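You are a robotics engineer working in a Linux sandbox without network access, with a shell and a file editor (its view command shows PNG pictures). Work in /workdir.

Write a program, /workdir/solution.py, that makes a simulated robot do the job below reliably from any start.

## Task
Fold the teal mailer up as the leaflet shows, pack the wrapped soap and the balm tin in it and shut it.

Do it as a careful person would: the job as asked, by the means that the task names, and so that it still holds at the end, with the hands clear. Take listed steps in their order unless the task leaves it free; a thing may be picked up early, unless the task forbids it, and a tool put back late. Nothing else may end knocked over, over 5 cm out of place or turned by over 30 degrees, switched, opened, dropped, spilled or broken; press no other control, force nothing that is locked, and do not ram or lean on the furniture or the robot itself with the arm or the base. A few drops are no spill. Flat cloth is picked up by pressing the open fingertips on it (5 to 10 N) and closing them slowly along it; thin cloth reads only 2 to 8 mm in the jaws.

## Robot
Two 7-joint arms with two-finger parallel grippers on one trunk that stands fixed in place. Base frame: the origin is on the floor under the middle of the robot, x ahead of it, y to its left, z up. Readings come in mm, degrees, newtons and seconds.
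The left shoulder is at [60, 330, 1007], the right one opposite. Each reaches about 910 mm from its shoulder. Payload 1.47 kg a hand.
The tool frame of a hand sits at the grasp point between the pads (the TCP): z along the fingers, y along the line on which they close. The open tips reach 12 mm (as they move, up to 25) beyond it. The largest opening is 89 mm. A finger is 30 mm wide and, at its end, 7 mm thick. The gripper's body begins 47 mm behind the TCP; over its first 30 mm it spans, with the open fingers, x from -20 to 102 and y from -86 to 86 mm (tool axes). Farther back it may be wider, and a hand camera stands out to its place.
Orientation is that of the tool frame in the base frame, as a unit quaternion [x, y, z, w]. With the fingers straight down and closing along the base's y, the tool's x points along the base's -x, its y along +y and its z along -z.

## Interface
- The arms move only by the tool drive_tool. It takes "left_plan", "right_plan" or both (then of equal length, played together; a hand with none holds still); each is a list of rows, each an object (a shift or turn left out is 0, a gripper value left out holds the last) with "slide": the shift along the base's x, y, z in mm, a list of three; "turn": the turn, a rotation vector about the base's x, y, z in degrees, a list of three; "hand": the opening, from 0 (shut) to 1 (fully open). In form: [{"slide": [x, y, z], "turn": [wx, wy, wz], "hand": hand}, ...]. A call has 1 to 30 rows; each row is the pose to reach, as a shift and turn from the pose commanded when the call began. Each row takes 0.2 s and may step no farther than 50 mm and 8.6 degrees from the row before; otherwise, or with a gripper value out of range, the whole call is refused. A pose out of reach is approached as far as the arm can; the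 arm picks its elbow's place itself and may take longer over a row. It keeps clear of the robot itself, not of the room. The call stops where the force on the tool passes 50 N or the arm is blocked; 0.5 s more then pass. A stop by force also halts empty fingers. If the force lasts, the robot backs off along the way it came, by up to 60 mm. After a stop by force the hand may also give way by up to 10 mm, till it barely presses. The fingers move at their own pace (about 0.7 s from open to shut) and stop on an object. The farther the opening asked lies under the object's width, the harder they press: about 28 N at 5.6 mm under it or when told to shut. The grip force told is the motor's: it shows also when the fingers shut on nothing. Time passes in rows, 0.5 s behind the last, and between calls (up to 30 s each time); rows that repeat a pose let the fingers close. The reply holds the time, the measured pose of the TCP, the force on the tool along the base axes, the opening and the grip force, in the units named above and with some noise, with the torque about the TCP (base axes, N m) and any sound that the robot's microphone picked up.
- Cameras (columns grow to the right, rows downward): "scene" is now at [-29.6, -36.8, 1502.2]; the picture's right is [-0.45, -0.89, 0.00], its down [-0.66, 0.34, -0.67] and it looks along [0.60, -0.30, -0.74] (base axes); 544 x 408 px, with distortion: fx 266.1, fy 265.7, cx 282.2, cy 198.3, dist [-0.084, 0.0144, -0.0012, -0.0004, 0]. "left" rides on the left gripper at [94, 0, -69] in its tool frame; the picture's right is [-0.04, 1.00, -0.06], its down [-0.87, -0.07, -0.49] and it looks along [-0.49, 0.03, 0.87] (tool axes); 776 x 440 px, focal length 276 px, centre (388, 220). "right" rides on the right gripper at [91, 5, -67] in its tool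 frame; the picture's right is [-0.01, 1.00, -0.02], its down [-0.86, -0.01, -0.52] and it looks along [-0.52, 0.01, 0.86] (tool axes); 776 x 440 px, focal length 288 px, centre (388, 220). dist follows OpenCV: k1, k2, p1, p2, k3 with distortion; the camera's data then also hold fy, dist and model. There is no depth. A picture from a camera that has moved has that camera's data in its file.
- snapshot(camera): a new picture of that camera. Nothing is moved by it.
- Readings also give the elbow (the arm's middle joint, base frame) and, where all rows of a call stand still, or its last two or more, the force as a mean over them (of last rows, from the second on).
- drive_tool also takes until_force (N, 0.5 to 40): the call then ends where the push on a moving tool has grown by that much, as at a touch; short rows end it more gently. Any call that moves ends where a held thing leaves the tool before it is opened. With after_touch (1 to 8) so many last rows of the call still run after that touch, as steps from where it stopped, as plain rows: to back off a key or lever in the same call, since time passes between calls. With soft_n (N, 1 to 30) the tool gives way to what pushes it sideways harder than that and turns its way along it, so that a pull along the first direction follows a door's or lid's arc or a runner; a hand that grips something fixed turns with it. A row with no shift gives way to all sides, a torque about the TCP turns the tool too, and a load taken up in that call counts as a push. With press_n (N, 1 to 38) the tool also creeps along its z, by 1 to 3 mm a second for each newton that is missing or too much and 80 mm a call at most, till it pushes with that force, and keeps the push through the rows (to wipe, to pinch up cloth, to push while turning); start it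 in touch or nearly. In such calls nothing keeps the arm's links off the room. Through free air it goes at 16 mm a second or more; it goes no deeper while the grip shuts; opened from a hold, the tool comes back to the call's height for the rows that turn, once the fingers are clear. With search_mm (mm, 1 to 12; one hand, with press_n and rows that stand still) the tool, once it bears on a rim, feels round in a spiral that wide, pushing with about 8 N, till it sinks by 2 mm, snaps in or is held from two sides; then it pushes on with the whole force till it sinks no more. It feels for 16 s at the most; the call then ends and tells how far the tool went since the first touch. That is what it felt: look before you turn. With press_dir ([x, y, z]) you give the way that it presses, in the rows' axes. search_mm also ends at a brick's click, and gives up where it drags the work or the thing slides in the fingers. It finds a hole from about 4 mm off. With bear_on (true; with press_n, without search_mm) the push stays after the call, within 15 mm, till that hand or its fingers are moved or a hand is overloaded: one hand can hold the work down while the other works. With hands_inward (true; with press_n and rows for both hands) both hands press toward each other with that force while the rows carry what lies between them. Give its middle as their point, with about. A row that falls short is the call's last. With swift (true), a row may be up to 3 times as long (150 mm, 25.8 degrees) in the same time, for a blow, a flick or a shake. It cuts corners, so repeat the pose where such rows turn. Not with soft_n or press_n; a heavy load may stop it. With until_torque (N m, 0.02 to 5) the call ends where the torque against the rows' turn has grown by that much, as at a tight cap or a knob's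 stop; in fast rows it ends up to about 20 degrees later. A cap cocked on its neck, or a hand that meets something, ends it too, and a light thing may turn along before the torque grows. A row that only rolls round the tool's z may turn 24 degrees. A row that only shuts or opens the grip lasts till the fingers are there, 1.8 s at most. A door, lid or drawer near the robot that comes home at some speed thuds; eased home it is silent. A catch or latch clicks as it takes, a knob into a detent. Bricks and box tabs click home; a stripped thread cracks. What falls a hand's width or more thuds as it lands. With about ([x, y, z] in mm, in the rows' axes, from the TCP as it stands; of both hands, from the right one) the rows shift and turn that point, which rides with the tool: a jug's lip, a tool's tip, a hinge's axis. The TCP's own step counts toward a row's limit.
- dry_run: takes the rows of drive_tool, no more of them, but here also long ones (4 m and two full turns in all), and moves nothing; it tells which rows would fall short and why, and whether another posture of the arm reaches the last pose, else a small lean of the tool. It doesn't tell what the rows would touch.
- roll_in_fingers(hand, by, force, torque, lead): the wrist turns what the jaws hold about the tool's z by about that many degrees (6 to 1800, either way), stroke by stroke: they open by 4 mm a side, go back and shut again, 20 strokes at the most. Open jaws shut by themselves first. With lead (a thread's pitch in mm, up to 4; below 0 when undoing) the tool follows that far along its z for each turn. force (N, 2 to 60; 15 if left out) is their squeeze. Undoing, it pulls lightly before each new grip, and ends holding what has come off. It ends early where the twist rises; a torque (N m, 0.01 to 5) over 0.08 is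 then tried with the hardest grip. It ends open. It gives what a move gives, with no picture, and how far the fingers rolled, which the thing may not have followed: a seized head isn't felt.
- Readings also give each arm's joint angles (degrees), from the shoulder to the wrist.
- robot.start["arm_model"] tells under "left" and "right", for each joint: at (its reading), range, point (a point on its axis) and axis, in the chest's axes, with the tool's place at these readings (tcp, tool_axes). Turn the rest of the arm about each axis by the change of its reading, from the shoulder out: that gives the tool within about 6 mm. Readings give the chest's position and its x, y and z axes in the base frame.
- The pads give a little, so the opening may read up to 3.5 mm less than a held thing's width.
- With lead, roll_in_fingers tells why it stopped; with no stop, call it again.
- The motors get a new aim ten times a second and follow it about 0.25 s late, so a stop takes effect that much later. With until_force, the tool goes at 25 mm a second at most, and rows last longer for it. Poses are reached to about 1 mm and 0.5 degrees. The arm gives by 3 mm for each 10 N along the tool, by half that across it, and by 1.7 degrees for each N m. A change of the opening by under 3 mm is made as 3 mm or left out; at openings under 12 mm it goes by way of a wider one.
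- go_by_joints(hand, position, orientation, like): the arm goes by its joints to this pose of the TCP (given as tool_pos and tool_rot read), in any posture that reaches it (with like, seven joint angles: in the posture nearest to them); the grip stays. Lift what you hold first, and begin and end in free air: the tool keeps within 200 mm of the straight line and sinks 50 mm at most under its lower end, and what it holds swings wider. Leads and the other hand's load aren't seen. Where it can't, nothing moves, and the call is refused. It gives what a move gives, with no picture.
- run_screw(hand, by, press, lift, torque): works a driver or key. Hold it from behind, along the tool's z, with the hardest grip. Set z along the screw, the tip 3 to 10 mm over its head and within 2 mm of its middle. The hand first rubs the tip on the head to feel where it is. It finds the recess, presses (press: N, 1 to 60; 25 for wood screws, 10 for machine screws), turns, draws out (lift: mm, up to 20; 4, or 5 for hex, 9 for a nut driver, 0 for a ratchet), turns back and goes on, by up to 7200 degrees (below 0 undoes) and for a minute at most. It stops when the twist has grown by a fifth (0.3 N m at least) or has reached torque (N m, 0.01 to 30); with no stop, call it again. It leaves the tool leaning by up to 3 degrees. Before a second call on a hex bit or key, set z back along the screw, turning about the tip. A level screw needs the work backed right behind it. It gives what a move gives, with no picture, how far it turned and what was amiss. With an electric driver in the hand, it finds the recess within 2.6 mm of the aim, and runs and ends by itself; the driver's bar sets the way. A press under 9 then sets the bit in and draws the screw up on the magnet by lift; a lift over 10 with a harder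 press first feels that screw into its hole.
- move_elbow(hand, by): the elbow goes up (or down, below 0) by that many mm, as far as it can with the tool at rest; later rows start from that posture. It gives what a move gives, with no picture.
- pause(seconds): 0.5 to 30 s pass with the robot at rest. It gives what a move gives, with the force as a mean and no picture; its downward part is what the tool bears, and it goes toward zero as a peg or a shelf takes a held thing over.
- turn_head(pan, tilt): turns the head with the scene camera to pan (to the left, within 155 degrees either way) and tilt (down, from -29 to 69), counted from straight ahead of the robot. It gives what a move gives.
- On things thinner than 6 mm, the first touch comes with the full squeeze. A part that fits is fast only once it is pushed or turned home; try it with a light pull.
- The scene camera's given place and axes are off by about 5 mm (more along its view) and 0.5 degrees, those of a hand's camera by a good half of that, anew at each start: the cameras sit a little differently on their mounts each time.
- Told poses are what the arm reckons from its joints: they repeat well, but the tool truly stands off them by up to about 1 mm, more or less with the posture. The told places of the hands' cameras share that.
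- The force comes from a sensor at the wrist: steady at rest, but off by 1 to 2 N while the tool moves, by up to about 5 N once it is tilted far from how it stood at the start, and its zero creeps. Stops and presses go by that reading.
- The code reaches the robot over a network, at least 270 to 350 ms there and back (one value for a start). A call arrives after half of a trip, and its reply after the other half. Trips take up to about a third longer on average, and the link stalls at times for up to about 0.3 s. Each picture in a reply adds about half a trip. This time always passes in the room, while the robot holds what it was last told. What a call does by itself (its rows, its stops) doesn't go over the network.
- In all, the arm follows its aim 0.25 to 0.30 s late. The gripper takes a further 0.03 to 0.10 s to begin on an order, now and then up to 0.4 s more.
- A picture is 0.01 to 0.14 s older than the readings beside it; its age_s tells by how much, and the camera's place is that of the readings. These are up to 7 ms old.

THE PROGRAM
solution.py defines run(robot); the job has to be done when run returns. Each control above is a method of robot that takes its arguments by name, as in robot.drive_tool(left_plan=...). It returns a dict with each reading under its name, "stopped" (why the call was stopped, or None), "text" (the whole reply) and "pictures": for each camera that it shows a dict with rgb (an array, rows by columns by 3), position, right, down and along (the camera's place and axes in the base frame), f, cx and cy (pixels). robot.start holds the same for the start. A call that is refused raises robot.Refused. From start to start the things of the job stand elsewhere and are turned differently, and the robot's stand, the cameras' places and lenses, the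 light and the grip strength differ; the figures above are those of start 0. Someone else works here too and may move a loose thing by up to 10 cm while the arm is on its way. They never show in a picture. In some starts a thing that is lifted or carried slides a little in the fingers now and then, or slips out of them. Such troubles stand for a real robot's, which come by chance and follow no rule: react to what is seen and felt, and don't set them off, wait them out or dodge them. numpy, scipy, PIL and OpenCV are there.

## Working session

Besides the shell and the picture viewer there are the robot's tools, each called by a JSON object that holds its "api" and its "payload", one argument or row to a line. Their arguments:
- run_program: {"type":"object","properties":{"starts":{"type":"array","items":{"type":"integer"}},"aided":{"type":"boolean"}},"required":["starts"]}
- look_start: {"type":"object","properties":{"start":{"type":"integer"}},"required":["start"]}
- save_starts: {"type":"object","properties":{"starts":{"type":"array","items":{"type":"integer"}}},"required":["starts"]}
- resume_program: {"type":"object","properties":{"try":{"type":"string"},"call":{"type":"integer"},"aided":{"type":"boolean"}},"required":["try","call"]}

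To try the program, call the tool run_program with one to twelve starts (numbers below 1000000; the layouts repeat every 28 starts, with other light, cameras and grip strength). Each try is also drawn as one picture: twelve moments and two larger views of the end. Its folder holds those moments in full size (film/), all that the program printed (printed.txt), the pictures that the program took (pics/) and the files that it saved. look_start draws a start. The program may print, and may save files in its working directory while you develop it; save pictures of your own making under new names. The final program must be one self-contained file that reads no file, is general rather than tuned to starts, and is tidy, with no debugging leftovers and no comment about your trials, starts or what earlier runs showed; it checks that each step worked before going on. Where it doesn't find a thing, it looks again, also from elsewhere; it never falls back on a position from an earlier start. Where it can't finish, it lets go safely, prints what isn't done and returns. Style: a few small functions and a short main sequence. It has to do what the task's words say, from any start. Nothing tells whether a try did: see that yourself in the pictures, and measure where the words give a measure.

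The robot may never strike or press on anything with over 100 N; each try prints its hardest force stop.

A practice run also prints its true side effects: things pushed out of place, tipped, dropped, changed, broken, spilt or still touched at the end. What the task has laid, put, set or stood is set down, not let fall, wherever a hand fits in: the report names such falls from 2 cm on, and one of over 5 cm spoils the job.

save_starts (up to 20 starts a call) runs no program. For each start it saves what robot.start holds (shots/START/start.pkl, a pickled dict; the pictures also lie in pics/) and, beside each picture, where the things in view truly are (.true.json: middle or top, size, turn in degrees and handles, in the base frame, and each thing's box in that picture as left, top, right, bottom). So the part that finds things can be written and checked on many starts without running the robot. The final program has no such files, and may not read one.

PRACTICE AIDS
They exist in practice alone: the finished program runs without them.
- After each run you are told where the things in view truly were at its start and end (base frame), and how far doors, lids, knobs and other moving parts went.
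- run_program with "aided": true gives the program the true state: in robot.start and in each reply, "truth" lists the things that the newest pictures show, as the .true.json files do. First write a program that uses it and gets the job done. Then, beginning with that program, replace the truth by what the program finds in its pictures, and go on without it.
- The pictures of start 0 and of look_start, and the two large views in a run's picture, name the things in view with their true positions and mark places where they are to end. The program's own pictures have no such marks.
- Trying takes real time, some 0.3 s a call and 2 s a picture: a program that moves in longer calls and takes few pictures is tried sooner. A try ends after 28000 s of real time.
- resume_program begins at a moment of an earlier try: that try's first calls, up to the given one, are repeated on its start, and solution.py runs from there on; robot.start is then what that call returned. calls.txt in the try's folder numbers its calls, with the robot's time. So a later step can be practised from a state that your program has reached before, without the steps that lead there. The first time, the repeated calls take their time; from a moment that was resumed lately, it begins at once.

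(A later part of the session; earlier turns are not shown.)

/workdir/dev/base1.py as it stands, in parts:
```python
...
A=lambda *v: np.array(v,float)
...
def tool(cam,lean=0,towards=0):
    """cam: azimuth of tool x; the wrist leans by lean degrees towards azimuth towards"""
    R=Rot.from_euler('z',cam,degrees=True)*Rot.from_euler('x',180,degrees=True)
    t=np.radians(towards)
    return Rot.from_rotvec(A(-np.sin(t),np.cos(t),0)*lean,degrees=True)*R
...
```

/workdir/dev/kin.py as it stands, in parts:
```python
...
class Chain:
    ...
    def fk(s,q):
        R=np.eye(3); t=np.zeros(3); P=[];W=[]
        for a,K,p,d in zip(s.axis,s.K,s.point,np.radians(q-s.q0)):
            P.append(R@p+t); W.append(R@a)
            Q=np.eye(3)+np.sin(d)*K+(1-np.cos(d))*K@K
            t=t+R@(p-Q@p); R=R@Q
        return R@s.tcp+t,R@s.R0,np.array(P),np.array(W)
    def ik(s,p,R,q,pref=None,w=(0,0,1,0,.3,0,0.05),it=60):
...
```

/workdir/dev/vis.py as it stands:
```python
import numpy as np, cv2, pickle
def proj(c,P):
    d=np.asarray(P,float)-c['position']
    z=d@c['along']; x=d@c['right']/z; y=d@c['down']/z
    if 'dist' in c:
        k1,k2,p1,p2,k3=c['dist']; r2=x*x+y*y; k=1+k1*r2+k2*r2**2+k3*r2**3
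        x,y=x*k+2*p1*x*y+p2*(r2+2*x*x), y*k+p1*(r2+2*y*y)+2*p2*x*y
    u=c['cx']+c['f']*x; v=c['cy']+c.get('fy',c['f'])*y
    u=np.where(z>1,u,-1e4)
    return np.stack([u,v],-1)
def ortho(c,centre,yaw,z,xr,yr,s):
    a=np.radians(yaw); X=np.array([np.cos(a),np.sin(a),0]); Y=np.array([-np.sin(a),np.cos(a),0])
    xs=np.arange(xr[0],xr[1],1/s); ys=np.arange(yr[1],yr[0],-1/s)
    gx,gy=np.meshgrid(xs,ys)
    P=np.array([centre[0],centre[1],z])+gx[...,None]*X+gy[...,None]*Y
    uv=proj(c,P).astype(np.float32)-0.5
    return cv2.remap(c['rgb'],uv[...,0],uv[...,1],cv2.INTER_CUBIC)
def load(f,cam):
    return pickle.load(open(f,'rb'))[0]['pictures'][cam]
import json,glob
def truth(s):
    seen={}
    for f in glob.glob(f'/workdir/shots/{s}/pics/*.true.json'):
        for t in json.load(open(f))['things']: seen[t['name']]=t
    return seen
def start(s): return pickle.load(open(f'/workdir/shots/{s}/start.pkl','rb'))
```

View /tmp/lay.png

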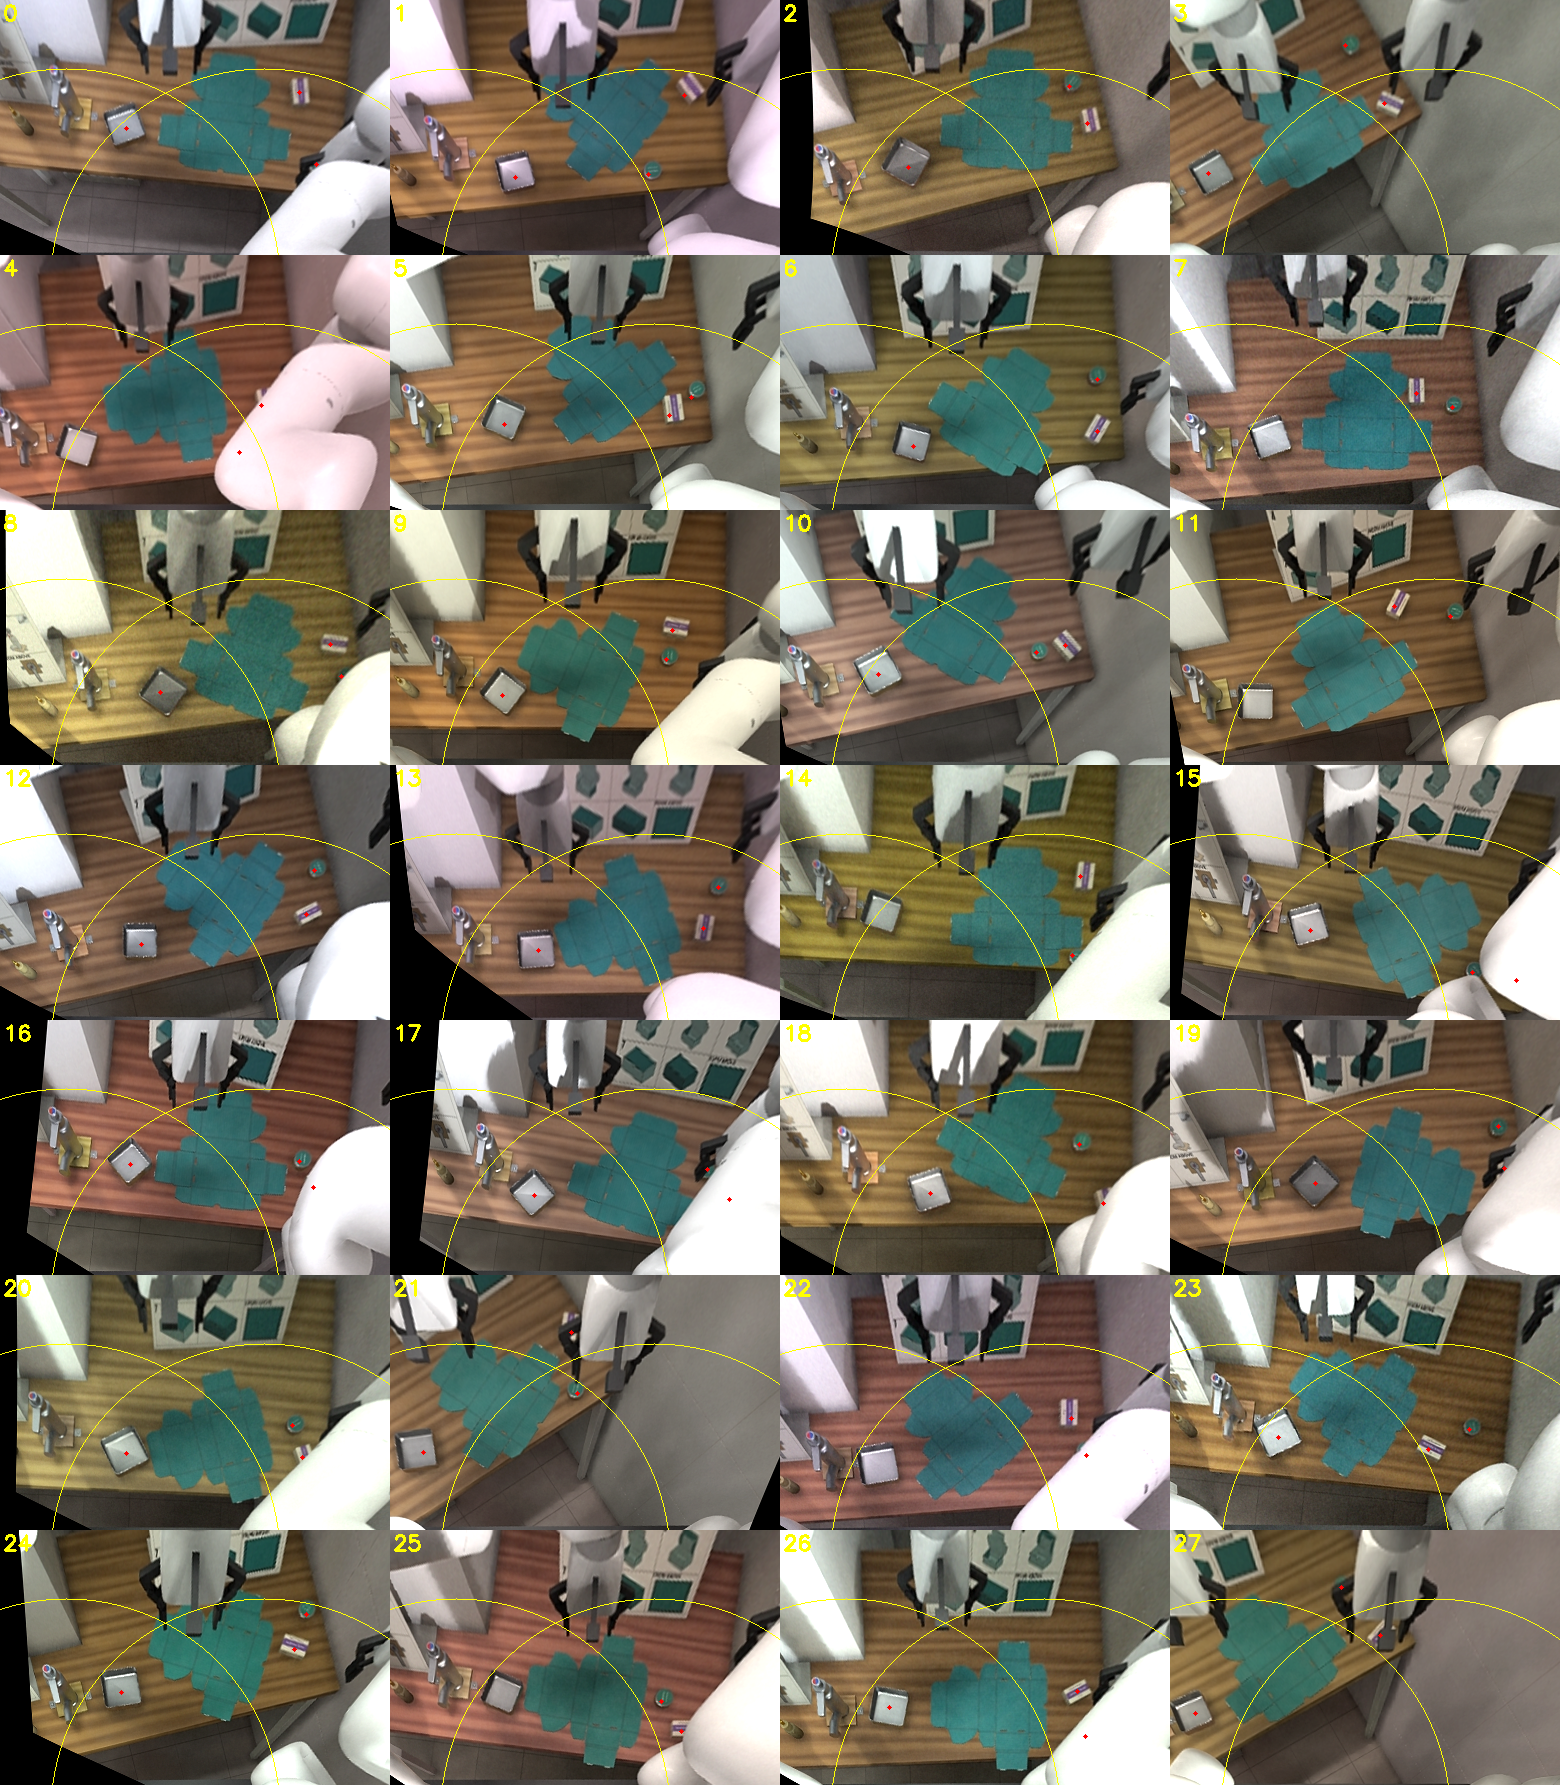

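```bash
cd /workdir
cat > /tmp/post.py <<'E'
import sys; sys.path.insert(0,'/workdir/dev')
from vis import *
from kin import *
exec(open('/workdir/dev/base1.py').read())
st=start(16); ch={h:Chain(st,h) for h in('left','right')}
print(ch['left'].lim.tolist())
def q(h,c,yaw,p,R):
    F=Rot.from_euler('z',yaw,degrees=True); R=F*R; p=A(*c,740)+F.apply(p)-R.apply([0,0,24.5]); sg=1 if h=='left' else -1
    az=np.degrees(np.arctan2(p[1]-330*sg,p[0]-60)); x=R.apply([1,0,0]); ca=np.degrees(np.arctan2(x[1],x[0]))
    q,e=ch[h].ik(p,R,[-sg*az,10,0,110,0,60,sg*((ca-az+180)%360-180)])
    P=ch[h].fk(q)[2]
    return f'{q.round().astype(int).tolist()} e{e:.0f} elb{P[3].round().astype(int).tolist()}'
for c,yaw in(((440,-270),-118),((493,-183),-96),((450,-150),-105),((520,130),-75)):
    print(c,yaw)
    for h,p,a in(('left',(-30,0,3),(-90,20,180)),('left',(-30,0,3),(0,30,180)),('left',(-30,0,3),(-45,25,180)),('right',(30,0,3),(-90,20,0)),('right',(30,0,3),(-135,25,0)),('right',(30,0,3),(180,30,0)),('right',(20,-130,0),(-90,0,0)),('right',(0,290,0),(-90,0,0)),('right',(130,0,90),(-90,0,0)),('left',(-130,0,90),(-90,0,0))):
        print('  ',h,p,a,q(h,c,yaw,p,tool(*a)))
E
python3 /tmp/post.py
```

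```text
[[-175.0, 175.0], [-116.0, 118.0], [-175.0, 175.0], [-3.0, 181.0], [-175.0, 175.0], [-95.0, 178.0], [-175.0, 175.0]]
(440, -270) -118
   left (-30, 0, 3) (-90, 20, 180) [44, 53, 10, 75, 15, 46, -169] e0 elb[246, 140, 1140]
   left (-30, 0, 3) (0, 30, 180) [40, 53, 12, 79, 29, 43, -92] e0 elb[257, 153, 1143]
   left (-30, 0, 3) (-45, 25, 180) [42, 53, 11, 77, 22, 44, -131] e0 elb[252, 147, 1143]
   right (30, 0, 3) (-90, 20, 0) [-14, 4, 16, 154, 54, 20, -173] e150 elb[132, -333, 1296]
   right (30, 0, 3) (-135, 25, 0) [-3, 4, 2, 154, 66, 24, -170] e0 elb[135, -332, 1295]
   right (30, 0, 3) (180, 30, 0) [-6, 5, 2, 153, 74, 28, -135] e0 elb[138, -336, 1294]
   right (20, -130, 0) (-90, 0, 0) [24, -9, -2, 168, -1, 21, -129] e0 elb[67, -329, 1305]
   right (0, 290, 0) (-90, 0, 0) [-9, 47, 3, 82, -3, 51, -157] e0 elb[308, -367, 1168]
   right (130, 0, 90) (-90, 0, 0) [-7, -18, -3, 156, -1, 42, -161] e0 elb[19, -327, 1302]
   left (-130, 0, 90) (-90, 0, 0) [46, 43, 3, 73, -2, 63, -159] e0 elb[224, 157, 1185]
(493, -183) -96
   left (-30, 0, 3) (-90, 20, 180) [34, 42, 12, 97, 16, 31, -157] e0 elb[249, 189, 1189]
   left (-30, 0, 3) (0, 30, 180) [29, 42, 16, 101, 35, 25, -87] e0 elb[256, 204, 1192]
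   left (-30, 0, 3) (-45, 25, 180) [32, 42, 14, 99, 25, 27, -121] e0 elb[252, 197, 1192]
   right (30, 0, 3) (-90, 20, 0) [-44, 24, 50, 139, 4, 21, -173] e10 elb[197, -405, 1260]
   right (30, 0, 3) (-135, 25, 0) [0, 16, 8, 136, 48, 30, -165] e0 elb[193, -324, 1273]
   right (30, 0, 3) (180, 30, 0) [-2, 17, 7, 136, 55, 34, -128] e0 elb[197, -329, 1271]
   right (20, -130, 0) (-90, 0, 0) [25, 1, 0, 157, 0, 22, -149] e0 elb[111, -306, 1299]
   right (0, 290, 0) (-90, 0, 0) [9, 78, 1, 28, -1, 77, -165] e124 elb[354, -283, 1017]
   right (130, 0, 90) (-90, 0, 0) [2, 0, 0, 137, 0, 43, -172] e0 elb[114, -328, 1300]
   left (-130, 0, 90) (-90, 0, 0) [39, 29, 2, 96, -1, 55, -144] e0 elb[206, 210, 1237]
(450, -150) -105
   left (-30, 0, 3) (-90, 20, 180) [33, 36, 13, 107, 21, 30, -170] e0 elb[233, 205, 1215]
   left (-30, 0, 3) (0, 30, 180) [29, 36, 14, 109, 41, 29, -101] e0 elb[240, 215, 1215]
   left (-30, 0, 3) (-45, 25, 180) [31, 36, 14, 108, 31, 29, -135] e0 elb[237, 211, 1215]
   right (30, 0, 3) (-90, 20, 0) [-24, 12, 41, 149, 38, 15, -173] e69 elb[165, -339, 1285]
   right (30, 0, 3) (-135, 25, 0) [12, 10, 5, 147, 65, 23, -164] e0 elb[158, -304, 1287]
   right (30, 0, 3) (180, 30, 0) [11, 10, 4, 146, 74, 26, -130] e0 elb[162, -308, 1286]
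   right (20, -130, 0) (-90, 0, 0) [37, -1, 0, 159, 0, 22, -128] e0 elb[99, -301, 1301]
   right (0, 290, 0) (-90, 0, 0) [7, 56, 3, 67, -3, 58, -155] e0 elb[329, -294, 1129]
   right (130, 0, 90) (-90, 0, 0) [10, -11, -2, 149, 0, 42, -156] e0 elb[58, -332, 1305]
   left (-130, 0, 90) (-90, 0, 0) [38, 23, 2, 106, -1, 51, -154] e0 elb[186, 229, 1257]
(520, 130) -75
   left (-30, 0, 3) (-90, 20, 180) [-12, 21, 28, 135, 25, 18, -173] e9 elb[211, 337, 1264]
   left (-30, 0, 3) (0, 30, 180) [6, 20, 8, 133, 64, 26, -120] e0 elb[206, 307, 1266]
   left (-30, 0, 3) (-45, 25, 180) [6, 19, 10, 134, 53, 23, -153] e0 elb[204, 306, 1266]
   right (30, 0, 3) (-90, 20, 0) [28, 42, 11, 95, 18, 37, -173] e0 elb[263, -211, 1189]
   right (30, 0, 3) (-135, 25, 0) [26, 42, 12, 97, 26, 36, -136] e0 elb[266, -217, 1190]
   right (30, 0, 3) (180, 30, 0) [24, 42, 13, 97, 35, 36, -99] e0 elb[270, -223, 1189]
   right (20, -130, 0) (-90, 0, 0) [47, 29, 3, 114, -3, 37, -143] e0 elb[185, -191, 1239]
   right (0, 290, 0) (-90, 0, 0) [32, 72, -173, 28, -173, 83, -163] e599 elb[286, -194, 1146]
   right (130, 0, 90) (-90, 0, 0) [32, 31, 3, 94, -2, 55, -160] e0 elb[224, -225, 1232]
   left (-130, 0, 90) (-90, 0, 0) [10, 3, 0, 134, 0, 43, -155] e0 elb[125, 319, 1297]
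```

```bash
cd /workdir && cat > dev/base2.py <<'E'
import pickle
A=lambda *v: np.array(v,float)
cs=lambda a:np.cos(np.radians(a)); sn=lambda a:np.sin(np.radians(a))
HAND={1:'right',-1:'left'}
def tip_reach(opening):
    y=opening/2-8.95
    return np.sqrt(55**2-y*y)-30.0
def rotz(a): return Rot.from_euler('z',a,degrees=True)
def tcp(v):
    """v: tips' middle xyz, camera azimuth, lean towards x and y, opening"""
    R=Rot.from_rotvec([-v[5],v[4],0],degrees=True)*rotz(v[3])*Rot.from_euler('x',180,degrees=True)
    return v[:3]-R.apply([0,0,tip_reach(max(v[6],0))]),R
class Bot:
    def __init__(s,robot):
        s.r=robot; s.last=robot.start; s.cmd={}; s.v={}; s.T={}; s.verbose=False
        if 'left_tool_pos' not in s.last: s.last=robot.pause(seconds=0.5)
        s.note(robot.start)
        s.o=np.zeros(3); s.yaw=0
        if 'arm_model' in robot.start: s.ch={k:Chain(robot.start,h) for k,h in HAND.items()}
        for k in HAND: s.sync(k)
    def note(s,r):
        s.fresh=set()
        tr=r.get('truth') or []
        if isinstance(tr,dict): tr=tr.get('things',[])
        for t in tr: s.T[t['name']]=t; s.fresh.add(t['name'])
    def read(s,k,n): return np.array(s.last[HAND[k]+'_'+n],float)
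    def sync(s,k,turn=True):
        p=s.read(k,'tool_pos'); R=Rot.from_quat(s.read(k,'tool_rot')) if turn else s.cmd[k][1]
        s.cmd[k]=(p,R)
        up=-R.apply([0,0,1]); h=np.hypot(*up[:2]); lean=up[:2]/max(h,1e-9)*np.degrees(np.arctan2(h,up[2]))
        x=(Rot.from_rotvec([lean[1],-lean[0],0],degrees=True)*R).apply([1,0,0])
        az=np.degrees(np.arctan2(p[1]+330*k,p[0]-60)) if k not in s.v else s.v[k][3]
        cam=az+(np.degrees(np.arctan2(x[1],x[0]))-az+180)%360-180
        o=s.v[k][6] if k in s.v else float(s.read(k,'opening'))*(s.read(k,'grip_force')<5)
        s.v[k]=np.r_[p+R.apply([0,0,tip_reach(o)]),cam,lean,o]
    def W(s,k,p,cam,lean=(0,0),o=0):
        """pose of hand k, written as for the right hand"""
        F=rotz(s.yaw)
        return np.r_[s.o+F.apply([k*p[0],p[1],p[2]]),s.yaw+90+k*(cam-90),F.apply([k*lean[0],lean[1],0])[:2],o]
    def tip(s,k):
        p=s.read(k,'tool_pos')+Rot.from_quat(s.read(k,'tool_rot')).apply([0,0,tip_reach(s.read(k,'opening'))])
        return rotz(-s.yaw).apply(p-s.o)*(k,1,1)
    def force(s,k): return rotz(-s.yaw).apply(s.read(k,'ft_force'))*(k,1,1)
    def go(s,k,*path,**kw): return s.move({k:path},**kw)
    def move(s,paths,step=30,deg=8,tag='',**kw):
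        N=max(len(v) for v in paths.values())
        rows={k:[s.v[k]] for k in paths}
        for i in range(N):
            d={k:v[min(i,len(v)-1)]-rows[k][-1] for k,v in paths.items()}
            n=int(np.ceil(max([1]+[max(np.linalg.norm(e[:3])/step,(abs(e[3])+np.linalg.norm(e[4:6]))/deg) for e in d.values()])))
            for k in rows: rows[k]+=[rows[k][-1]+d[k]*j/n for j in range(1,n+1)]
        for a in range(1,len(next(iter(rows.values()))),30):
            plan={}
            for k in rows:
                p0,R0=s.cmd[k]; L=plan[HAND[k]+'_plan']=[]
                for v,u in zip(rows[k][a:a+30],rows[k][a-1:]):
                    p,R=tcp(v); L.append(dict(slide=(p-p0).tolist(),turn=(R*R0.inv()).as_rotvec(degrees=True).tolist()))
                    if abs(v[6]-u[6])>1e-6: L[-1]['hand']=float(np.clip(v[6]/88.8,0,1))
            s.last=s.r.drive_tool(**plan,**kw); s.note(s.last)
            odd=[l for l in s.last['text'].split('\n') if not l.startswith(('left_','right_','chest','head','clock','left joints','right joints','stops so far','hardest press')) and 'changed by as much' not in l and 'push stays' not in l]
            for k in rows:
                s.v[k]=rows[k][a:a+30][-1]; s.cmd[k]=tcp(s.v[k])
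                if s.last['stopped'] or 'press_n' in kw: s.sync(k,False)
            if odd: print('   !',' | '.join(odd)[:260])
            if any('leant' in l or 'reach' in l for l in odd) or (s.last['stopped'] and 'until_force' not in kw): s.verbose=True; s.say('EXIT',list(rows)); raise SystemExit
            if s.last['stopped']: break
        if tag: s.say(tag,list(rows))
        return s.last
    def say(s,tag,ks=()):
        ab=lambda n:''.join(w[0] for w in n.split()[2:])
        print(f"{s.last.get('clock')} {tag}",*[f"{HAND[k][0]}{np.round(s.tip(k),1).tolist()} F{np.round(s.force(k),1).tolist()} o{s.read(k,'opening'):.0f}".replace(', ',',')+(f" q{np.round(s.read(k,'joint angles')).astype(int).tolist()}".replace(', ',',') if s.verbose else '') for k in ks],
          ' '.join(f"{ab(n)}={s.T[n]['now']:.0f}" for n in sorted(s.fresh) if 'now' in s.T[n] and n.startswith('teal') and abs(s.T[n]['now'])>=1),
          *([f"M{s.T['teal mailer']['centre']} {s.T['teal mailer']['yaw']} t{s.T['teal mailer']['tilt']}".replace('.0','').replace(', ',',')] if 'teal mailer' in s.fresh else []))
    def pause(s,t,tag='',ks=()):
        s.last=s.r.pause(seconds=t); s.note(s.last)
        if tag: s.say(tag,ks)
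    def snap(s,c,name=None):
        r=s.r.snapshot(camera=c); s.note(r)
        if name: pickle.dump((r,{k:v for k,v in s.last.items() if k!='pictures'}),open(name+'.pkl','wb'))
        return r
    def joints(s,k,v):
        p,R=tcp(v); az=np.degrees(np.arctan2(p[1]+330*k,p[0]-60))
        q,e=s.ch[k].ik(p,R,[k*az,10,0,110,0,60,-k*(v[3]-az)])
        s.last=s.r.go_by_joints(hand=HAND[k],position=p.tolist(),orientation=R.as_quat().tolist(),like=q.tolist()); s.note(s.last); s.v[k]=np.r_[v[:6],s.v[k][6]]; s.sync(k)
        print('joints',k,q.round().tolist(),round(e,1),s.read(k,'joint angles').round().tolist(),s.last['stopped'])
    def fr(s):
        m=s.T['teal mailer']; s.o=A(*m['centre'][:2],m['foot_top_z'][0]); s.yaw=m['yaw']
    def ang(s,n): return s.T['teal mailer '+n]['now']
    def up(s,k,z,**kw):
        v=s.v[k].copy(); v[2]=s.o[2]+z; s.go(k,v,**kw)
    def travel(s,k,v,z):
        a=s.v[k].copy(); b=v.copy(); a[2]=b[2]=s.o[2]+z
        s.go(k,a,b); s.go(k,v,v,step=20); s.sync(k)
    def hold(s,k,p,cam,lean,z=100,o=0,n=25):
        s.travel(k,s.W(k,A(*p)+(0,0,14),cam,lean,o),z)
        s.go(k,s.W(k,A(*p)-(0,0,8),cam,lean,o),step=1.5,until_force=3)
        s.go(k,*[s.v[k]]*6,press_n=n,press_dir=[0,0,-1],bear_on=True,tag='hold')
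E
cat > dev/e1.py <<'E'
def run(robot):
    b=Bot(robot); b.fr(); W=b.W
    b.joints(1,W(1,(150,40,180),90)); b.joints(-1,W(-1,(60,-140,150),270))
    b.snap('scene'); b.verbose=True
    b.hold(1,(35,0,3),90,(22,12))
    k=-1; P=lambda y,z:W(k,(22,y-15,z),270)
    b.travel(k,P(-125,8),100)
    b.go(k,P(-125,-6),step=1,until_force=2,tag='table'); z0=b.tip(k)[2]; b.verbose=False
    b.go(k,P(-125,z0+1),P(-122,z0+.6),tag='free')
    b.go(k,P(-105,z0+.6),step=1,until_force=5,tag='edge'); y0=b.tip(k)[1]+15
    arc=lambda a,pre:P(y0+pre+58.5*(1-cs(a)),z0+.6+58.5*sn(a))
    b.go(k,arc(0,3.5),tag='pre')
    for a0,a1 in((0,5),(5,10),(10,20),(20,35),(35,55)):
        b.go(k,*[arc(a,3.5*(1-a/55)) for a in np.linspace(a0,a1,6)[1:]],tag=f'a{a1}')
    b.go(k,P(-58,47),step=5,tag='90')
    for a in(110,125,130): b.go(k,P(-56.5-46*cs(a)-1.5*sn(a),1.5+46*sn(a)-1.5*cs(a)),step=4,tag=f'a{a}')
    b.pause(8,'held',[k])
    b.go(k,P(-60,50),P(-100,50),step=10,tag='rel')
E
cat dev/kin.py dev/base2.py dev/e1.py > solution.py
```

```text
(no output)
```

{"api": "run_program", "payload": {
  "starts": [16],
  "aided": true
}}

```text
start 16: the program ran to its end; ended at 55 s after 24 calls; force stops 0; side effects: gift box is still touched; picture: runs/022_start16/film.png
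truly, at the start (base frame, mm): teal mailer middle [493.0, -183.0, 734.0], turned -96.0 degrees; wrapped soap middle [441.0, -495.0, 742.0], turned 11.0 degrees; teal mailer inside top [497.0, -184.0, 736.0], turned -96.0 degrees; balm tin middle [528.0, -449.0, 742.0], turned -9.0 degrees; teal mailer left front ear middle [422.0, -60.0, 734.0], turned to -0.0 degrees (shut 90.0, open 0.0); teal mailer left outer wall middle [507.0, -61.0, 734.0], turned to -0.0 degrees (shut 90.0, open 0.0); teal mailer left wall top middle [510.0, -28.0, 734.0], turned to 0.0 degrees (shut 90.0, open 0.0); teal mailer left inner wall middle [514.0, 4.0, 734.0], turned to 0.0 degrees (shut 90.0, open 0.0); teal mailer front wall middle [408.0, -174.0, 734.0], turned to 0.0 degrees (shut 90.0, open 0.0); teal mailer left back ear middle [590.0, -78.0, 734.0], turned to 0.0 degrees (shut 90.0, open 0.0); teal mailer back wall middle [579.0, -193.0, 734.0], turned to -0.0 degrees (shut 90.0, open 0.0); scrap tin middle [518.0, 116.0, 746.0], turned -140.0 degrees; teal mailer right inner wall middle [473.0, -370.0, 734.0], turned to 0.0 degrees (shut 90.0, open 0.0); teal mailer right front ear middle [396.0, -288.0, 734.0], turned to -0.0 degrees (shut 90.0, open 0.0); teal mailer left lid wing middle [675.0, -99.0, 734.0], turned to 0.0 degrees (shut 90.0, open 0.0); teal mailer right outer wall middle [480.0, -305.0, 734.0], turned to -0.0 degrees (shut 90.0, open 0.0)
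truly, at the end (base frame, mm): teal mailer middle [496.0, -183.0, 734.0], turned -96.0 degrees; wrapped soap middle [441.0, -495.0, 742.0], turned 11.0 degrees; teal mailer inside top [500.0, -184.0, 736.0], turned -96.0 degrees; balm tin middle [528.0, -449.0, 742.0], turned -9.0 degrees; teal mailer front wall middle [411.0, -174.0, 735.0], turned to 0.8 degrees (shut 90.0, open 0.0); teal mailer right outer wall middle [482.0, -306.0, 734.0], turned to 0.0 degrees (shut 90.0, open 0.0); teal mailer back wall middle [582.0, -193.0, 734.0], turned to 0.0 degrees (shut 90.0, open 0.0); teal mailer right back ear middle [567.0, -307.0, 734.0], turned to 0.0 degrees (shut 90.0, open 0.0); teal mailer right wall top middle [479.0, -338.0, 734.0], turned to -0.0 degrees (shut 90.0, open 0.0); teal mailer right front ear middle [399.0, -288.0, 735.0], turned to 0.0 degrees (shut 90.0, open 0.0); teal mailer left front ear middle [425.0, -60.0, 735.0], turned to 0.0 degrees (shut 90.0, open 0.0); teal mailer right inner wall middle [475.0, -370.0, 734.0], turned to -0.0 degrees (shut 90.0, open 0.0); teal mailer left outer wall middle [510.0, -61.0, 734.0], turned to 0.0 degrees (shut 90.0, open 0.0); teal mailer lid middle [665.0, -203.0, 734.0], turned to -0.0 degrees (shut 90.0, open 0.0); teal mailer right lid wing middle [655.0, -306.0, 734.0], turned to 0.0 degrees (shut 90.0, open 0.0); teal mailer left back ear middle [593.0, -79.0, 734.0], turned to 0.0 degrees (shut 90.0, open 0.0)
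truly, parts that move: teal mailer left front ear turns from 90 (shut) to 0 (open) degrees: -0 at the start, -0 to -0 on the way, 0 at the end; teal mailer left outer wall turns from 90 (shut) to 0 (open) degrees: -0 at the start, -0 to -0 on the way, 0 at the end; teal mailer left wall top turns from 90 (shut) to 0 (open) degrees: 0 at the start, 0 to 0 on the way, -0 at the end; teal mailer left inner wall turns from 90 (shut) to 0 (open) degrees: 0 at the start, 0 to 0 on the way, 0 at the end; teal mailer front wall turns from 90 (shut) to 0 (open) degrees: 0 at the start, 0 to 3.7 on the way, 0.8 at the end; teal mailer left back ear turns from 90 (shut) to 0 (open) degrees: 0 at the start, 0 to 0 on the way, 0 at the end; teal mailer back wall turns from 90 (shut) to 0 (open) degrees: -0 at the start, -0 to -0 on the way, 0 at the end; teal mailer right inner wall turns from 90 (shut) to 0 (open) degrees: 0 at the start, 0 to 0 on the way, -0 at the end
joints 1 [-1.0, -1.0, 0.0, 123.0, 0.0, 58.0, 5.0] 0.0 [-10.0, -0.0, 9.0, 122.0, -0.0, 58.0, 5.0] None
joints -1 [54.0, 15.0, 1.0, 108.0, -0.0, 57.0, -130.0] 0.0 [50.0, 15.0, 6.0, 108.0, -2.0, 57.0, -129.0] None
15.2 hold r[34.6,0.7,5.4] F[3.7,-9.2,24.4] o0 q[-10,23,15,126,28,43,-13]  M[494,-183,734] -96 t0
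22.0 table l[21.7,-140.2,0.0] F[-0.1,0.7,1.3] o0 q[53,34,5,107,-5,39,-124]  M[494,-183,734] -96 t0
23.3 free l[22.0,-137.3,0.1] F[0.4,-0.4,0.7] o0  M[494,-183,734] -96 t0
26.6 edge l[22.4,-127.8,0.8] F[-0.1,0.1,0.2] o0  M[495,-183,734] -96 t0
27.6 pre l[21.4,-127.8,-0.1] F[1.0,-4.2,2.0] o0  M[495,-184,734] -96 t0
29.4 a5 l[22.0,-126.8,4.3] F[-0.3,-2.5,0.0] o0 fw=4 M[496,-183,734] -96 t0
31.3 a10 l[22.3,-124.7,10.8] F[-0.1,0.3,0.2] o0  M[496,-183,734] -96 t0
33.1 a20 l[22.1,-122.4,20.9] F[-0.1,0.3,-0.3] o0  M[496,-183,734] -96 t0
34.9 a35 l[22.4,-116.9,34.3] F[0.0,0.2,0.2] o0  M[496,-183,734] -96 t0
36.8 a55 l[22.0,-103.8,48.3] F[-0.1,0.1,0.2] o0  M[496,-183,734] -96 t0
38.8 90 l[22.5,-73.2,46.1] F[-0.0,-0.3,0.1] o0  M[496,-183,734] -96 t0
40.4 a110 l[21.9,-57.6,44.9] F[0.0,0.1,0.5] o0  M[496,-183,734] -96 t0
42.0 a125 l[22.1,-47.0,39.9] F[0.0,0.1,0.4] o0  M[496,-183,734] -96 t0
43.3 a130 l[22.2,-43.9,37.0] F[-0.0,0.0,0.0] o0  M[496,-183,734] -96 t0
52.1 held l[22.1,-44.1,37.2] F[0.0,0.1,0.3] o0  M[496,-183,734] -96 t0
54.7 rel l[22.5,-115.9,49.7] F[-0.4,0.1,0.2] o0  M[496,-183,734] -96 t0
```

```bash
cd /workdir && cut -c1-150 runs/022_start16/calls.txt | head -14; cat > dev/e1.py <<'E'
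def run(robot):
    b=Bot(robot); b.snap('scene'); b.fr(); W=b.W
    b.hold(1,(35,0,3),90,(22,12))
    try: b.go(1,*[b.v[1]]*8,press_n=25,press_dir=[0,0,-1],bear_on=True,soft_n=2,tag='hold soft')
    except robot.Refused as e: print(e)
    k=-1; P=lambda y,z:W(k,(22,y-15,z),270)
    b.travel(k,P(-122,8),100)
    b.go(k,P(-122,-6),step=1,until_force=2,tag='table'); z0=b.tip(k)[2]
    b.go(k,P(-122,z0+1),P(-119,z0+.6),tag='free')
    Y=rotz(b.yaw).apply([0,1,0]).tolist()
    b.go(k,*[b.v[k]]*10,press_n=10,press_dir=Y,tag='press'); b.say('',[1])
    b.go(k,*[b.v[k]+A(0,0,max(j,0)*1.,0,0,0,0) for j in range(-8,21)],press_n=10,press_dir=Y,tag='lift'); b.say('',[1])
    arc=lambda a:P(-56.5-58.5*cs(a)-1.5*sn(a),z0+58.5*sn(a)-1)
    b.go(k,*[arc(a) for a in range(25,56,5)],step=4,tag='55')
    b.go(k,P(-58,47),step=5,tag='90')
    for a in(110,125,130,135): b.go(k,P(-56.5-46*cs(a)-1.5*sn(a),1.5+46*sn(a)-1.5*cs(a)),step=4,tag=f'a{a}')
    b.pause(8,'held',[k,1])
    b.go(k,P(-60,50),P(-100,50),step=10,tag='rel')
E
cat dev/kin.py dev/base2.py dev/e1.py > solution.py
```

```text
1 3.6 s go_by_joints
2 5.2 s go_by_joints
3 5.5 s snapshot
4 8.5 s drive_tool
5 10.5 s drive_tool
6 13.2 s drive_tool
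7 15.2 s drive_tool
8 17.0 s drive_tool
9 19.1 s drive_tool
10 22.0 s drive_tool
11 23.3 s drive_tool
12 26.6 s drive_tool
13 27.6 s drive_tool
14 29.4 s drive_tool
```

{"api": "resume_program", "payload": {
  "try": "022_start16",
  "call": 2,
  "aided": true
}}

```text
start 16: the program ran to its end; ended at 59 s after 20 calls; force stops 0; side effects: gift box is still touched; picture: runs/023_start16/film.png
truly, at the start (base frame, mm): teal mailer middle [493.0, -183.0, 734.0], turned -96.0 degrees; wrapped soap middle [441.0, -495.0, 742.0], turned 11.0 degrees; teal mailer inside top [497.0, -184.0, 736.0], turned -96.0 degrees; balm tin middle [528.0, -449.0, 742.0], turned -9.0 degrees; teal mailer left front ear middle [422.0, -60.0, 734.0], turned to -0.0 degrees (shut 90.0, open 0.0); teal mailer left outer wall middle [507.0, -61.0, 734.0], turned to -0.0 degrees (shut 90.0, open 0.0); teal mailer left wall top middle [510.0, -28.0, 734.0], turned to 0.0 degrees (shut 90.0, open 0.0); teal mailer left inner wall middle [514.0, 4.0, 734.0], turned to 0.0 degrees (shut 90.0, open 0.0); teal mailer front wall middle [408.0, -174.0, 734.0], turned to 0.0 degrees (shut 90.0, open 0.0); teal mailer left back ear middle [590.0, -78.0, 734.0], turned to 0.0 degrees (shut 90.0, open 0.0); teal mailer back wall middle [579.0, -193.0, 734.0], turned to -0.0 degrees (shut 90.0, open 0.0); scrap tin middle [518.0, 116.0, 746.0], turned -140.0 degrees; teal mailer right inner wall middle [473.0, -370.0, 734.0], turned to 0.0 degrees (shut 90.0, open 0.0); teal mailer right front ear middle [396.0, -288.0, 734.0], turned to -0.0 degrees (shut 90.0, open 0.0); teal mailer left lid wing middle [675.0, -99.0, 734.0], turned to 0.0 degrees (shut 90.0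, open 0.0); teal mailer right outer wall middle [480.0, -305.0, 734.0], turned to -0.0 degrees (shut 90.0, open 0.0)
truly, at the end (base frame, mm): teal mailer middle [498.0, -184.0, 734.0], turned -98.0 degrees; wrapped soap middle [441.0, -495.0, 742.0], turned 11.0 degrees; teal mailer inside top [502.0, -185.0, 736.0], turned -98.0 degrees; balm tin middle [528.0, -449.0, 742.0], turned -9.0 degrees; teal mailer right outer wall middle [481.0, -306.0, 734.0], turned to 0.0 degrees (shut 90.0, open 0.0); teal mailer front wall middle [413.0, -173.0, 734.0], turned to 0.0 degrees (shut 90.0, open 0.0); teal mailer back wall middle [583.0, -196.0, 734.0], turned to 0.0 degrees (shut 90.0, open 0.0); teal mailer right back ear middle [566.0, -309.0, 734.0], turned to 0.0 degrees (shut 90.0, open 0.0); teal mailer right wall top middle [477.0, -339.0, 734.0], turned to -0.0 degrees (shut 90.0, open 0.0); teal mailer right front ear middle [399.0, -287.0, 734.0], turned to 0.0 degrees (shut 90.0, open 0.0); teal mailer left front ear middle [429.0, -59.0, 734.0], turned to 0.0 degrees (shut 90.0, open 0.0); teal mailer right inner wall middle [473.0, -371.0, 734.0], turned to -0.0 degrees (shut 90.0, open 0.0); teal mailer left outer wall middle [514.0, -62.0, 734.0], turned to 0.0 degrees (shut 90.0, open 0.0); teal mailer lid middle [667.0, -207.0, 734.0], turned to -0.0 degrees (shut 90.0, open 0.0); teal mailer right lid wing middle [654.0, -310.0, 734.0], turned to 0.0 degrees (shut 90.0, open 0.0); teal mailer left back ear middle [597.0, -82.0, 734.0], turned to 0.0 degrees (shut 90.0, open 0.0)
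truly, parts that move: teal mailer left front ear turns from 90 (shut) to 0 (open) degrees: -0 at the start, -0 to -0 on the way, 0 at the end; teal mailer left outer wall turns from 90 (shut) to 0 (open) degrees: -0 at the start, -0 to -0 on the way, 0 at the end; teal mailer left wall top turns from 90 (shut) to 0 (open) degrees: 0 at the start, 0 to 0 on the way, 0 at the end; teal mailer left inner wall turns from 90 (shut) to 0 (open) degrees: 0 at the start, 0 to 0 on the way, 0 at the end; teal mailer front wall turns from 90 (shut) to 0 (open) degrees: 0 at the start, 0 to 0 on the way, 0 at the end; teal mailer left back ear turns from 90 (shut) to 0 (open) degrees: 0 at the start, 0 to 0 on the way, 0 at the end; teal mailer back wall turns from 90 (shut) to 0 (open) degrees: -0 at the start, -0 to -0 on the way, 0 at the end; teal mailer right inner wall turns from 90 (shut) to 0 (open) degrees: 0 at the start, 0 to 0 on the way, -0 at the end
15.0 hold r[34.7,0.8,5.5] F[3.6,-9.1,24.4] o0  M[493,-183,734] -96 t0
17.5 hold soft r[34.8,0.4,5.3] F[1.4,-2.5,24.2] o0  M[493,-183,734] -96 t0
24.3 table l[22.1,-136.9,0.0] F[-0.2,0.1,0.0] o0  M[494,-183,734] -96 t0
25.6 free l[21.4,-133.8,0.5] F[-0.1,-0.1,0.2] o0  M[494,-183,734] -96 t0
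28.4 press l[21.1,-129.6,0.0] F[2.7,-9.9,4.4] o0  M[494,-183,734] -96 t0
28.4  r[34.8,0.5,5.3] F[1.1,-1.6,23.4] o0  M[494,-183,734] -96 t0
35.0 lift l[22.0,-108.9,20.0] F[-0.1,0.0,0.1] o0  M[498,-184,734] -98 t0
35.0  r[35.8,2.9,5.1] F[1.0,0.1,25.8] o0  M[498,-184,734] -98 t0
39.3 55 l[22.1,-106.3,47.8] F[-0.0,0.0,0.4] o0  M[498,-184,734] -98 t0
41.5 90 l[22.0,-72.2,47.5] F[0.1,0.1,0.2] o0  M[498,-184,734] -98 t0
43.1 a110 l[21.8,-56.3,45.6] F[-0.2,0.2,0.3] o0  M[498,-184,734] -98 t0
44.8 a125 l[21.9,-45.5,40.3] F[0.0,0.1,0.4] o0  M[498,-184,734] -98 t0
46.0 a130 l[22.4,-42.5,37.8] F[0.1,-0.0,0.3] o0  M[498,-184,734] -98 t0
47.2 a135 l[21.7,-39.6,35.2] F[0.2,0.2,0.5] o0  M[498,-184,734] -98 t0
56.0 held l[21.6,-39.7,35.2] F[0.2,0.2,0.2] o0 r[35.8,2.9,5.1] F[0.9,-0.0,25.7] o0  M[498,-184,734] -98 t0
58.5 rel l[22.1,-114.9,50.7] F[0.6,0.0,0.4] o0  M[498,-184,734] -98 t0
```

```bash
cd /workdir && cut -c1-150 runs/023_start16/calls.txt | sed -n 8,15p; cat > dev/e1.py <<'E'
def run(robot):
    b=Bot(robot); b.snap('scene'); b.fr(); W=b.W
    b.v[1][6]=b.v[-1][6]=0; b.sync(1); b.sync(-1)
    b.go(1,*[b.v[1]]*8,press_n=36,press_dir=[0,0,-1],bear_on=True,soft_n=2,tag='hold soft')
    k=-1; P=lambda y,z:W(k,(22,y-15,z),270)
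    Y=rotz(b.yaw).apply([0,1,0]).tolist()
    b.go(k,*[b.v[k]]*10,press_n=8,press_dir=Y,bear_on=True,tag='press'); b.say('',[1])
    for j in range(16):
        b.go(k,*[b.v[k]+A(0,0,j*.25,0,0,0,0) for j in range(1,5)],press_n=8,press_dir=Y,bear_on=True,tag='lift')
    b.snap('left')
E
cat dev/kin.py dev/base2.py dev/e1.py > solution.py
```

```text
8 17.5 s drive_tool
9 19.3 s drive_tool
10 21.4 s drive_tool
11 24.3 s drive_tool
12 25.6 s drive_tool
13 28.4 s drive_tool
14 35.0 s drive_tool
15 39.3 s drive_tool
```

{"api": "resume_program", "payload": {
  "try": "023_start16",
  "call": 12,
  "aided": true
}}

```text
start 16: the program ran to its end; ended at 58 s after 20 calls; force stops 0; side effects: gift box is still touched; gift box front is still touched; picture: runs/024_start16/film.png
truly, at the start (base frame, mm): teal mailer middle [493.0, -183.0, 734.0], turned -96.0 degrees; wrapped soap middle [441.0, -495.0, 742.0], turned 11.0 degrees; teal mailer inside top [497.0, -184.0, 736.0], turned -96.0 degrees; balm tin middle [528.0, -449.0, 742.0], turned -9.0 degrees; teal mailer left front ear middle [422.0, -60.0, 734.0], turned to -0.0 degrees (shut 90.0, open 0.0); teal mailer left outer wall middle [507.0, -61.0, 734.0], turned to -0.0 degrees (shut 90.0, open 0.0); teal mailer left wall top middle [510.0, -28.0, 734.0], turned to 0.0 degrees (shut 90.0, open 0.0); teal mailer left inner wall middle [514.0, 4.0, 734.0], turned to 0.0 degrees (shut 90.0, open 0.0); teal mailer front wall middle [408.0, -174.0, 734.0], turned to 0.0 degrees (shut 90.0, open 0.0); teal mailer left back ear middle [590.0, -78.0, 734.0], turned to 0.0 degrees (shut 90.0, open 0.0); teal mailer back wall middle [579.0, -193.0, 734.0], turned to -0.0 degrees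 (shut 90.0, open 0.0); scrap tin middle [518.0, 116.0, 746.0], turned -140.0 degrees; teal mailer right inner wall middle [473.0, -370.0, 734.0], turned to 0.0 degrees (shut 90.0, open 0.0); teal mailer right front ear middle [396.0, -288.0, 734.0], turned to -0.0 degrees (shut 90.0, open 0.0); teal mailer left lid wing middle [675.0, -99.0, 734.0], turned to 0.0 degrees (shut 90.0, open 0.0); teal mailer right outer wall middle [480.0, -305.0, 734.0], turned to -0.0 degrees (shut 90.0, open 0.0)
truly, at the end (base frame, mm): teal mailer middle [494.0, -183.0, 734.0], turned -96.0 degrees; wrapped soap middle [441.0, -495.0, 742.0], turned 11.0 degrees; teal mailer inside top [498.0, -184.0, 736.0], turned -96.0 degrees; balm tin middle [528.0, -449.0, 742.0], turned -9.0 degrees; teal mailer front wall middle [410.0, -174.0, 740.0], turned to 12.2 degrees (shut 90.0, open 0.0); teal mailer right outer wall middle [480.0, -305.0, 734.0], turned to 0.0 degrees (shut 90.0, open 0.0); teal mailer back wall middle [580.0, -193.0, 734.0], turned to 0.0 degrees (shut 90.0, open 0.0); teal mailer left front ear middle [424.0, -60.0, 740.0], turned to 0.0 degrees (shut 90.0, open 0.0); teal mailer right back ear middle [566.0, -307.0, 734.0], turned to 0.0 degrees (shut 90.0, open 0.0); teal mailer right front ear middle [398.0, -288.0, 740.0], turned to 0.0 degrees (shut 90.0, open 0.0); teal mailer right wall top middle [477.0, -338.0, 734.0], turned to -0.0 degrees (shut 90.0, open 0.0); teal mailer right inner wall middle [473.0, -370.0, 734.0], turned to -0.0 degrees (shut 90.0, open 0.0); teal mailer left outer wall middle [508.0, -61.0, 734.0], turned to 0.0 degrees (shut 90.0, open 0.0); teal mailer lid middle [664.0, -202.0, 734.0], turned to -0.0 degrees (shut 90.0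, open 0.0); teal mailer left back ear middle [591.0, -79.0, 734.0], turned to 0.0 degrees (shut 90.0, open 0.0); teal mailer left wall top middle [512.0, -28.0, 734.0], turned to -0.0 degrees (shut 90.0, open 0.0)
truly, parts that move: teal mailer left front ear turns from 90 (shut) to 0 (open) degrees: -0 at the start, -0 to -0 on the way, 0 at the end; teal mailer left outer wall turns from 90 (shut) to 0 (open) degrees: -0 at the start, -0 to -0 on the way, 0 at the end; teal mailer left wall top turns from 90 (shut) to 0 (open) degrees: 0 at the start, 0 to 0 on the way, -0 at the end; teal mailer left inner wall turns from 90 (shut) to 0 (open) degrees: 0 at the start, 0 to 0 on the way, 0 at the end; teal mailer front wall turns from 90 (shut) to 0 (open) degrees: 0 at the start, 0 to 12.2 on the way, 12.2 at the end; teal mailer left back ear turns from 90 (shut) to 0 (open) degrees: 0 at the start, 0 to 0 on the way, 0 at the end; teal mailer back wall turns from 90 (shut) to 0 (open) degrees: -0 at the start, -0 to -0 on the way, 0 at the end; teal mailer right inner wall turns from 90 (shut) to 0 (open) degrees: 0 at the start, 0 to 0 on the way, -0 at the end
28.4 hold soft r[34.8,-0.5,4.6] F[0.3,-1.4,32.6] o0  M[494,-183,734] -96 t0
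31.3 press l[21.1,-130.7,0.0] F[1.8,-8.0,3.3] o0  M[494,-183,734] -96 t0
31.3  r[34.9,-0.4,4.6] F[0.3,-2.9,36.0] o0  M[494,-183,734] -96 t0
32.9 lift l[21.1,-130.7,0.0] F[1.1,-7.5,1.6] o0  M[494,-183,734] -96 t0
34.5 lift l[21.2,-130.6,0.2] F[-0.7,-7.1,0.0] o0  M[494,-183,734] -96 t0
36.2 lift l[21.1,-130.5,1.7] F[-0.7,-6.8,-0.5] o0 fw=2 M[494,-183,734] -96 t0
37.8 lift l[21.1,-130.4,1.8] F[0.5,-8.2,-0.1] o0 fw=2 M[494,-183,734] -96 t0
39.4 lift l[21.3,-130.3,2.2] F[0.2,-7.9,-0.6] o0 fw=2 M[494,-183,734] -96 t0
41.1 lift l[21.5,-130.0,3.8] F[0.2,-7.8,-0.9] o0 fw=4 M[494,-183,734] -96 t0
42.7 lift l[21.4,-130.0,4.9] F[-0.2,-7.3,-1.0] o0 fw=4 M[494,-183,734] -96 t0
44.3 lift l[21.5,-129.8,5.6] F[0.3,-7.5,-0.8] o0 fw=5 M[494,-183,734] -96 t0
46.0 lift l[21.4,-129.8,6.6] F[0.3,-7.6,-1.2] o0 fw=6 M[494,-183,734] -96 t0
47.6 lift l[21.7,-129.5,7.4] F[0.2,-7.5,-1.3] o0 fw=7 M[494,-183,734] -96 t0
49.2 lift l[21.5,-129.3,8.8] F[0.4,-7.8,-1.4] o0 fw=8 M[494,-183,734] -96 t0
50.9 lift l[21.5,-129.2,9.0] F[0.1,-7.7,-1.6] o0 fw=9 M[494,-183,734] -96 t0
52.5 lift l[21.8,-128.9,10.3] F[1.6,-8.8,-0.7] o0 fw=10 M[494,-183,734] -96 t0
54.1 lift l[21.6,-128.6,11.4] F[-0.1,-7.3,-1.8] o0 fw=11 M[494,-183,734] -96 t0
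55.8 lift l[21.7,-128.4,12.3] F[0.3,-7.2,-1.7] o0 fw=12 M[494,-183,734] -96 t0
57.4 lift l[21.8,-128.2,13.0] F[0.5,-7.1,-1.9] o0 fw=12 M[494,-183,734] -96 t0
```

```bash
cd /workdir && cat > dev/e1.py <<'E'
def run(robot):
    b=Bot(robot); b.snap('scene'); b.fr(); W=b.W
    b.v[1][6]=b.v[-1][6]=0; b.sync(1); b.sync(-1)
    k=-1; P=lambda y,z:W(k,(22,y-15,z),270); z0=0
    Y=rotz(b.yaw).apply([0,1,0])
    b.go(k,b.v[k]+A(0,0,4,0,0,0,0),step=.5,press_n=7,press_dir=Y.tolist(),bear_on=True,tag='lift')
    b.go(k,b.v[k]+A(0,0,20,0,0,0,0),step=1,press_n=7,press_dir=Y.tolist(),bear_on=True,tag='lift')
    arc=lambda a:P(-56.5-58.5*cs(a)-1.5*sn(a),z0+58.5*sn(a)-2)
    b.go(k,*[arc(a) for a in range(35,56,5)],step=3,tag='55')
    b.go(k,P(-58,47),step=5,tag='90')
    for a in(110,125,130,135): b.go(k,P(-56.5-46*cs(a)-1.5*sn(a),1.5+46*sn(a)-1.5*cs(a)),step=4,tag=f'a{a}')
    b.pause(8,'held',[k,1])
    b.go(k,P(-60,50),P(-100,50),step=10,tag='rel')
    b.up(-1,100); b.up(1,100); b.snap('scene'); b.fr(); b.verbose=True
    k=1; P=lambda y,z:W(k,(100,y+15,z),90,(15,0))
    b.travel(k,P(222,8),100)
    b.hold(-1,(35,25,3),270,(15,-15))
    b.go(k,P(222,-6),step=1,until_force=2,tag='table'); z0=b.tip(k)[2]; b.verbose=False
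    b.go(k,P(222,z0+1),P(217,z0+.5),tag='free')
    b.go(k,*[b.v[k]]*10,press_n=5,press_dir=(-Y).tolist(),bear_on=True,tag='press')
    b.go(k,b.v[k]+A(0,0,4,0,0,0,0),step=.5,press_n=5,press_dir=(-Y).tolist(),bear_on=True,tag='lift')
    b.go(k,b.v[k]+A(0,0,20,0,0,0,0),step=1,press_n=5,press_dir=(-Y).tolist(),bear_on=True,tag='lift')
    arc=lambda a:P(56.5+153*cs(a)+1.5*sn(a),z0+153*sn(a)-2)
    b.go(k,*[arc(a) for a in range(15,46,5)],step=4,tag='45')
    b.go(k,*[arc(a) for a in range(50,81,5)],step=8,tag='80')
    b.snap('scene'); b.say('')
E
python3 - <<'E'
import re
p='/workdir/dev/base2.py'; t=open(p).read()
t=t.replace("o=0,n=25):","o=0,n=35):").replace("*[s.v[k]]*6,press_n=n,press_dir=[0,0,-1],bear_on=True,","*[s.v[k]]*10,press_n=n,press_dir=[0,0,-1],bear_on=True,soft_n=2,")
t=t.replace("float(s.read(k,'opening'))*(s.read(k,'grip_force')<5)","float(s.read(k,'opening'))*(s.read(k,'opening')>1)")
open(p,'w').write(t)
E
cat dev/kin.py dev/base2.py dev/e1.py > solution.py; sed -n 12,17p runs/024_start16/calls.txt
```

```text
12 25.6 s drive_tool
13 25.9 s snapshot
14 28.4 s drive_tool
15 31.3 s drive_tool
16 32.9 s drive_tool
17 34.5 s drive_tool
```

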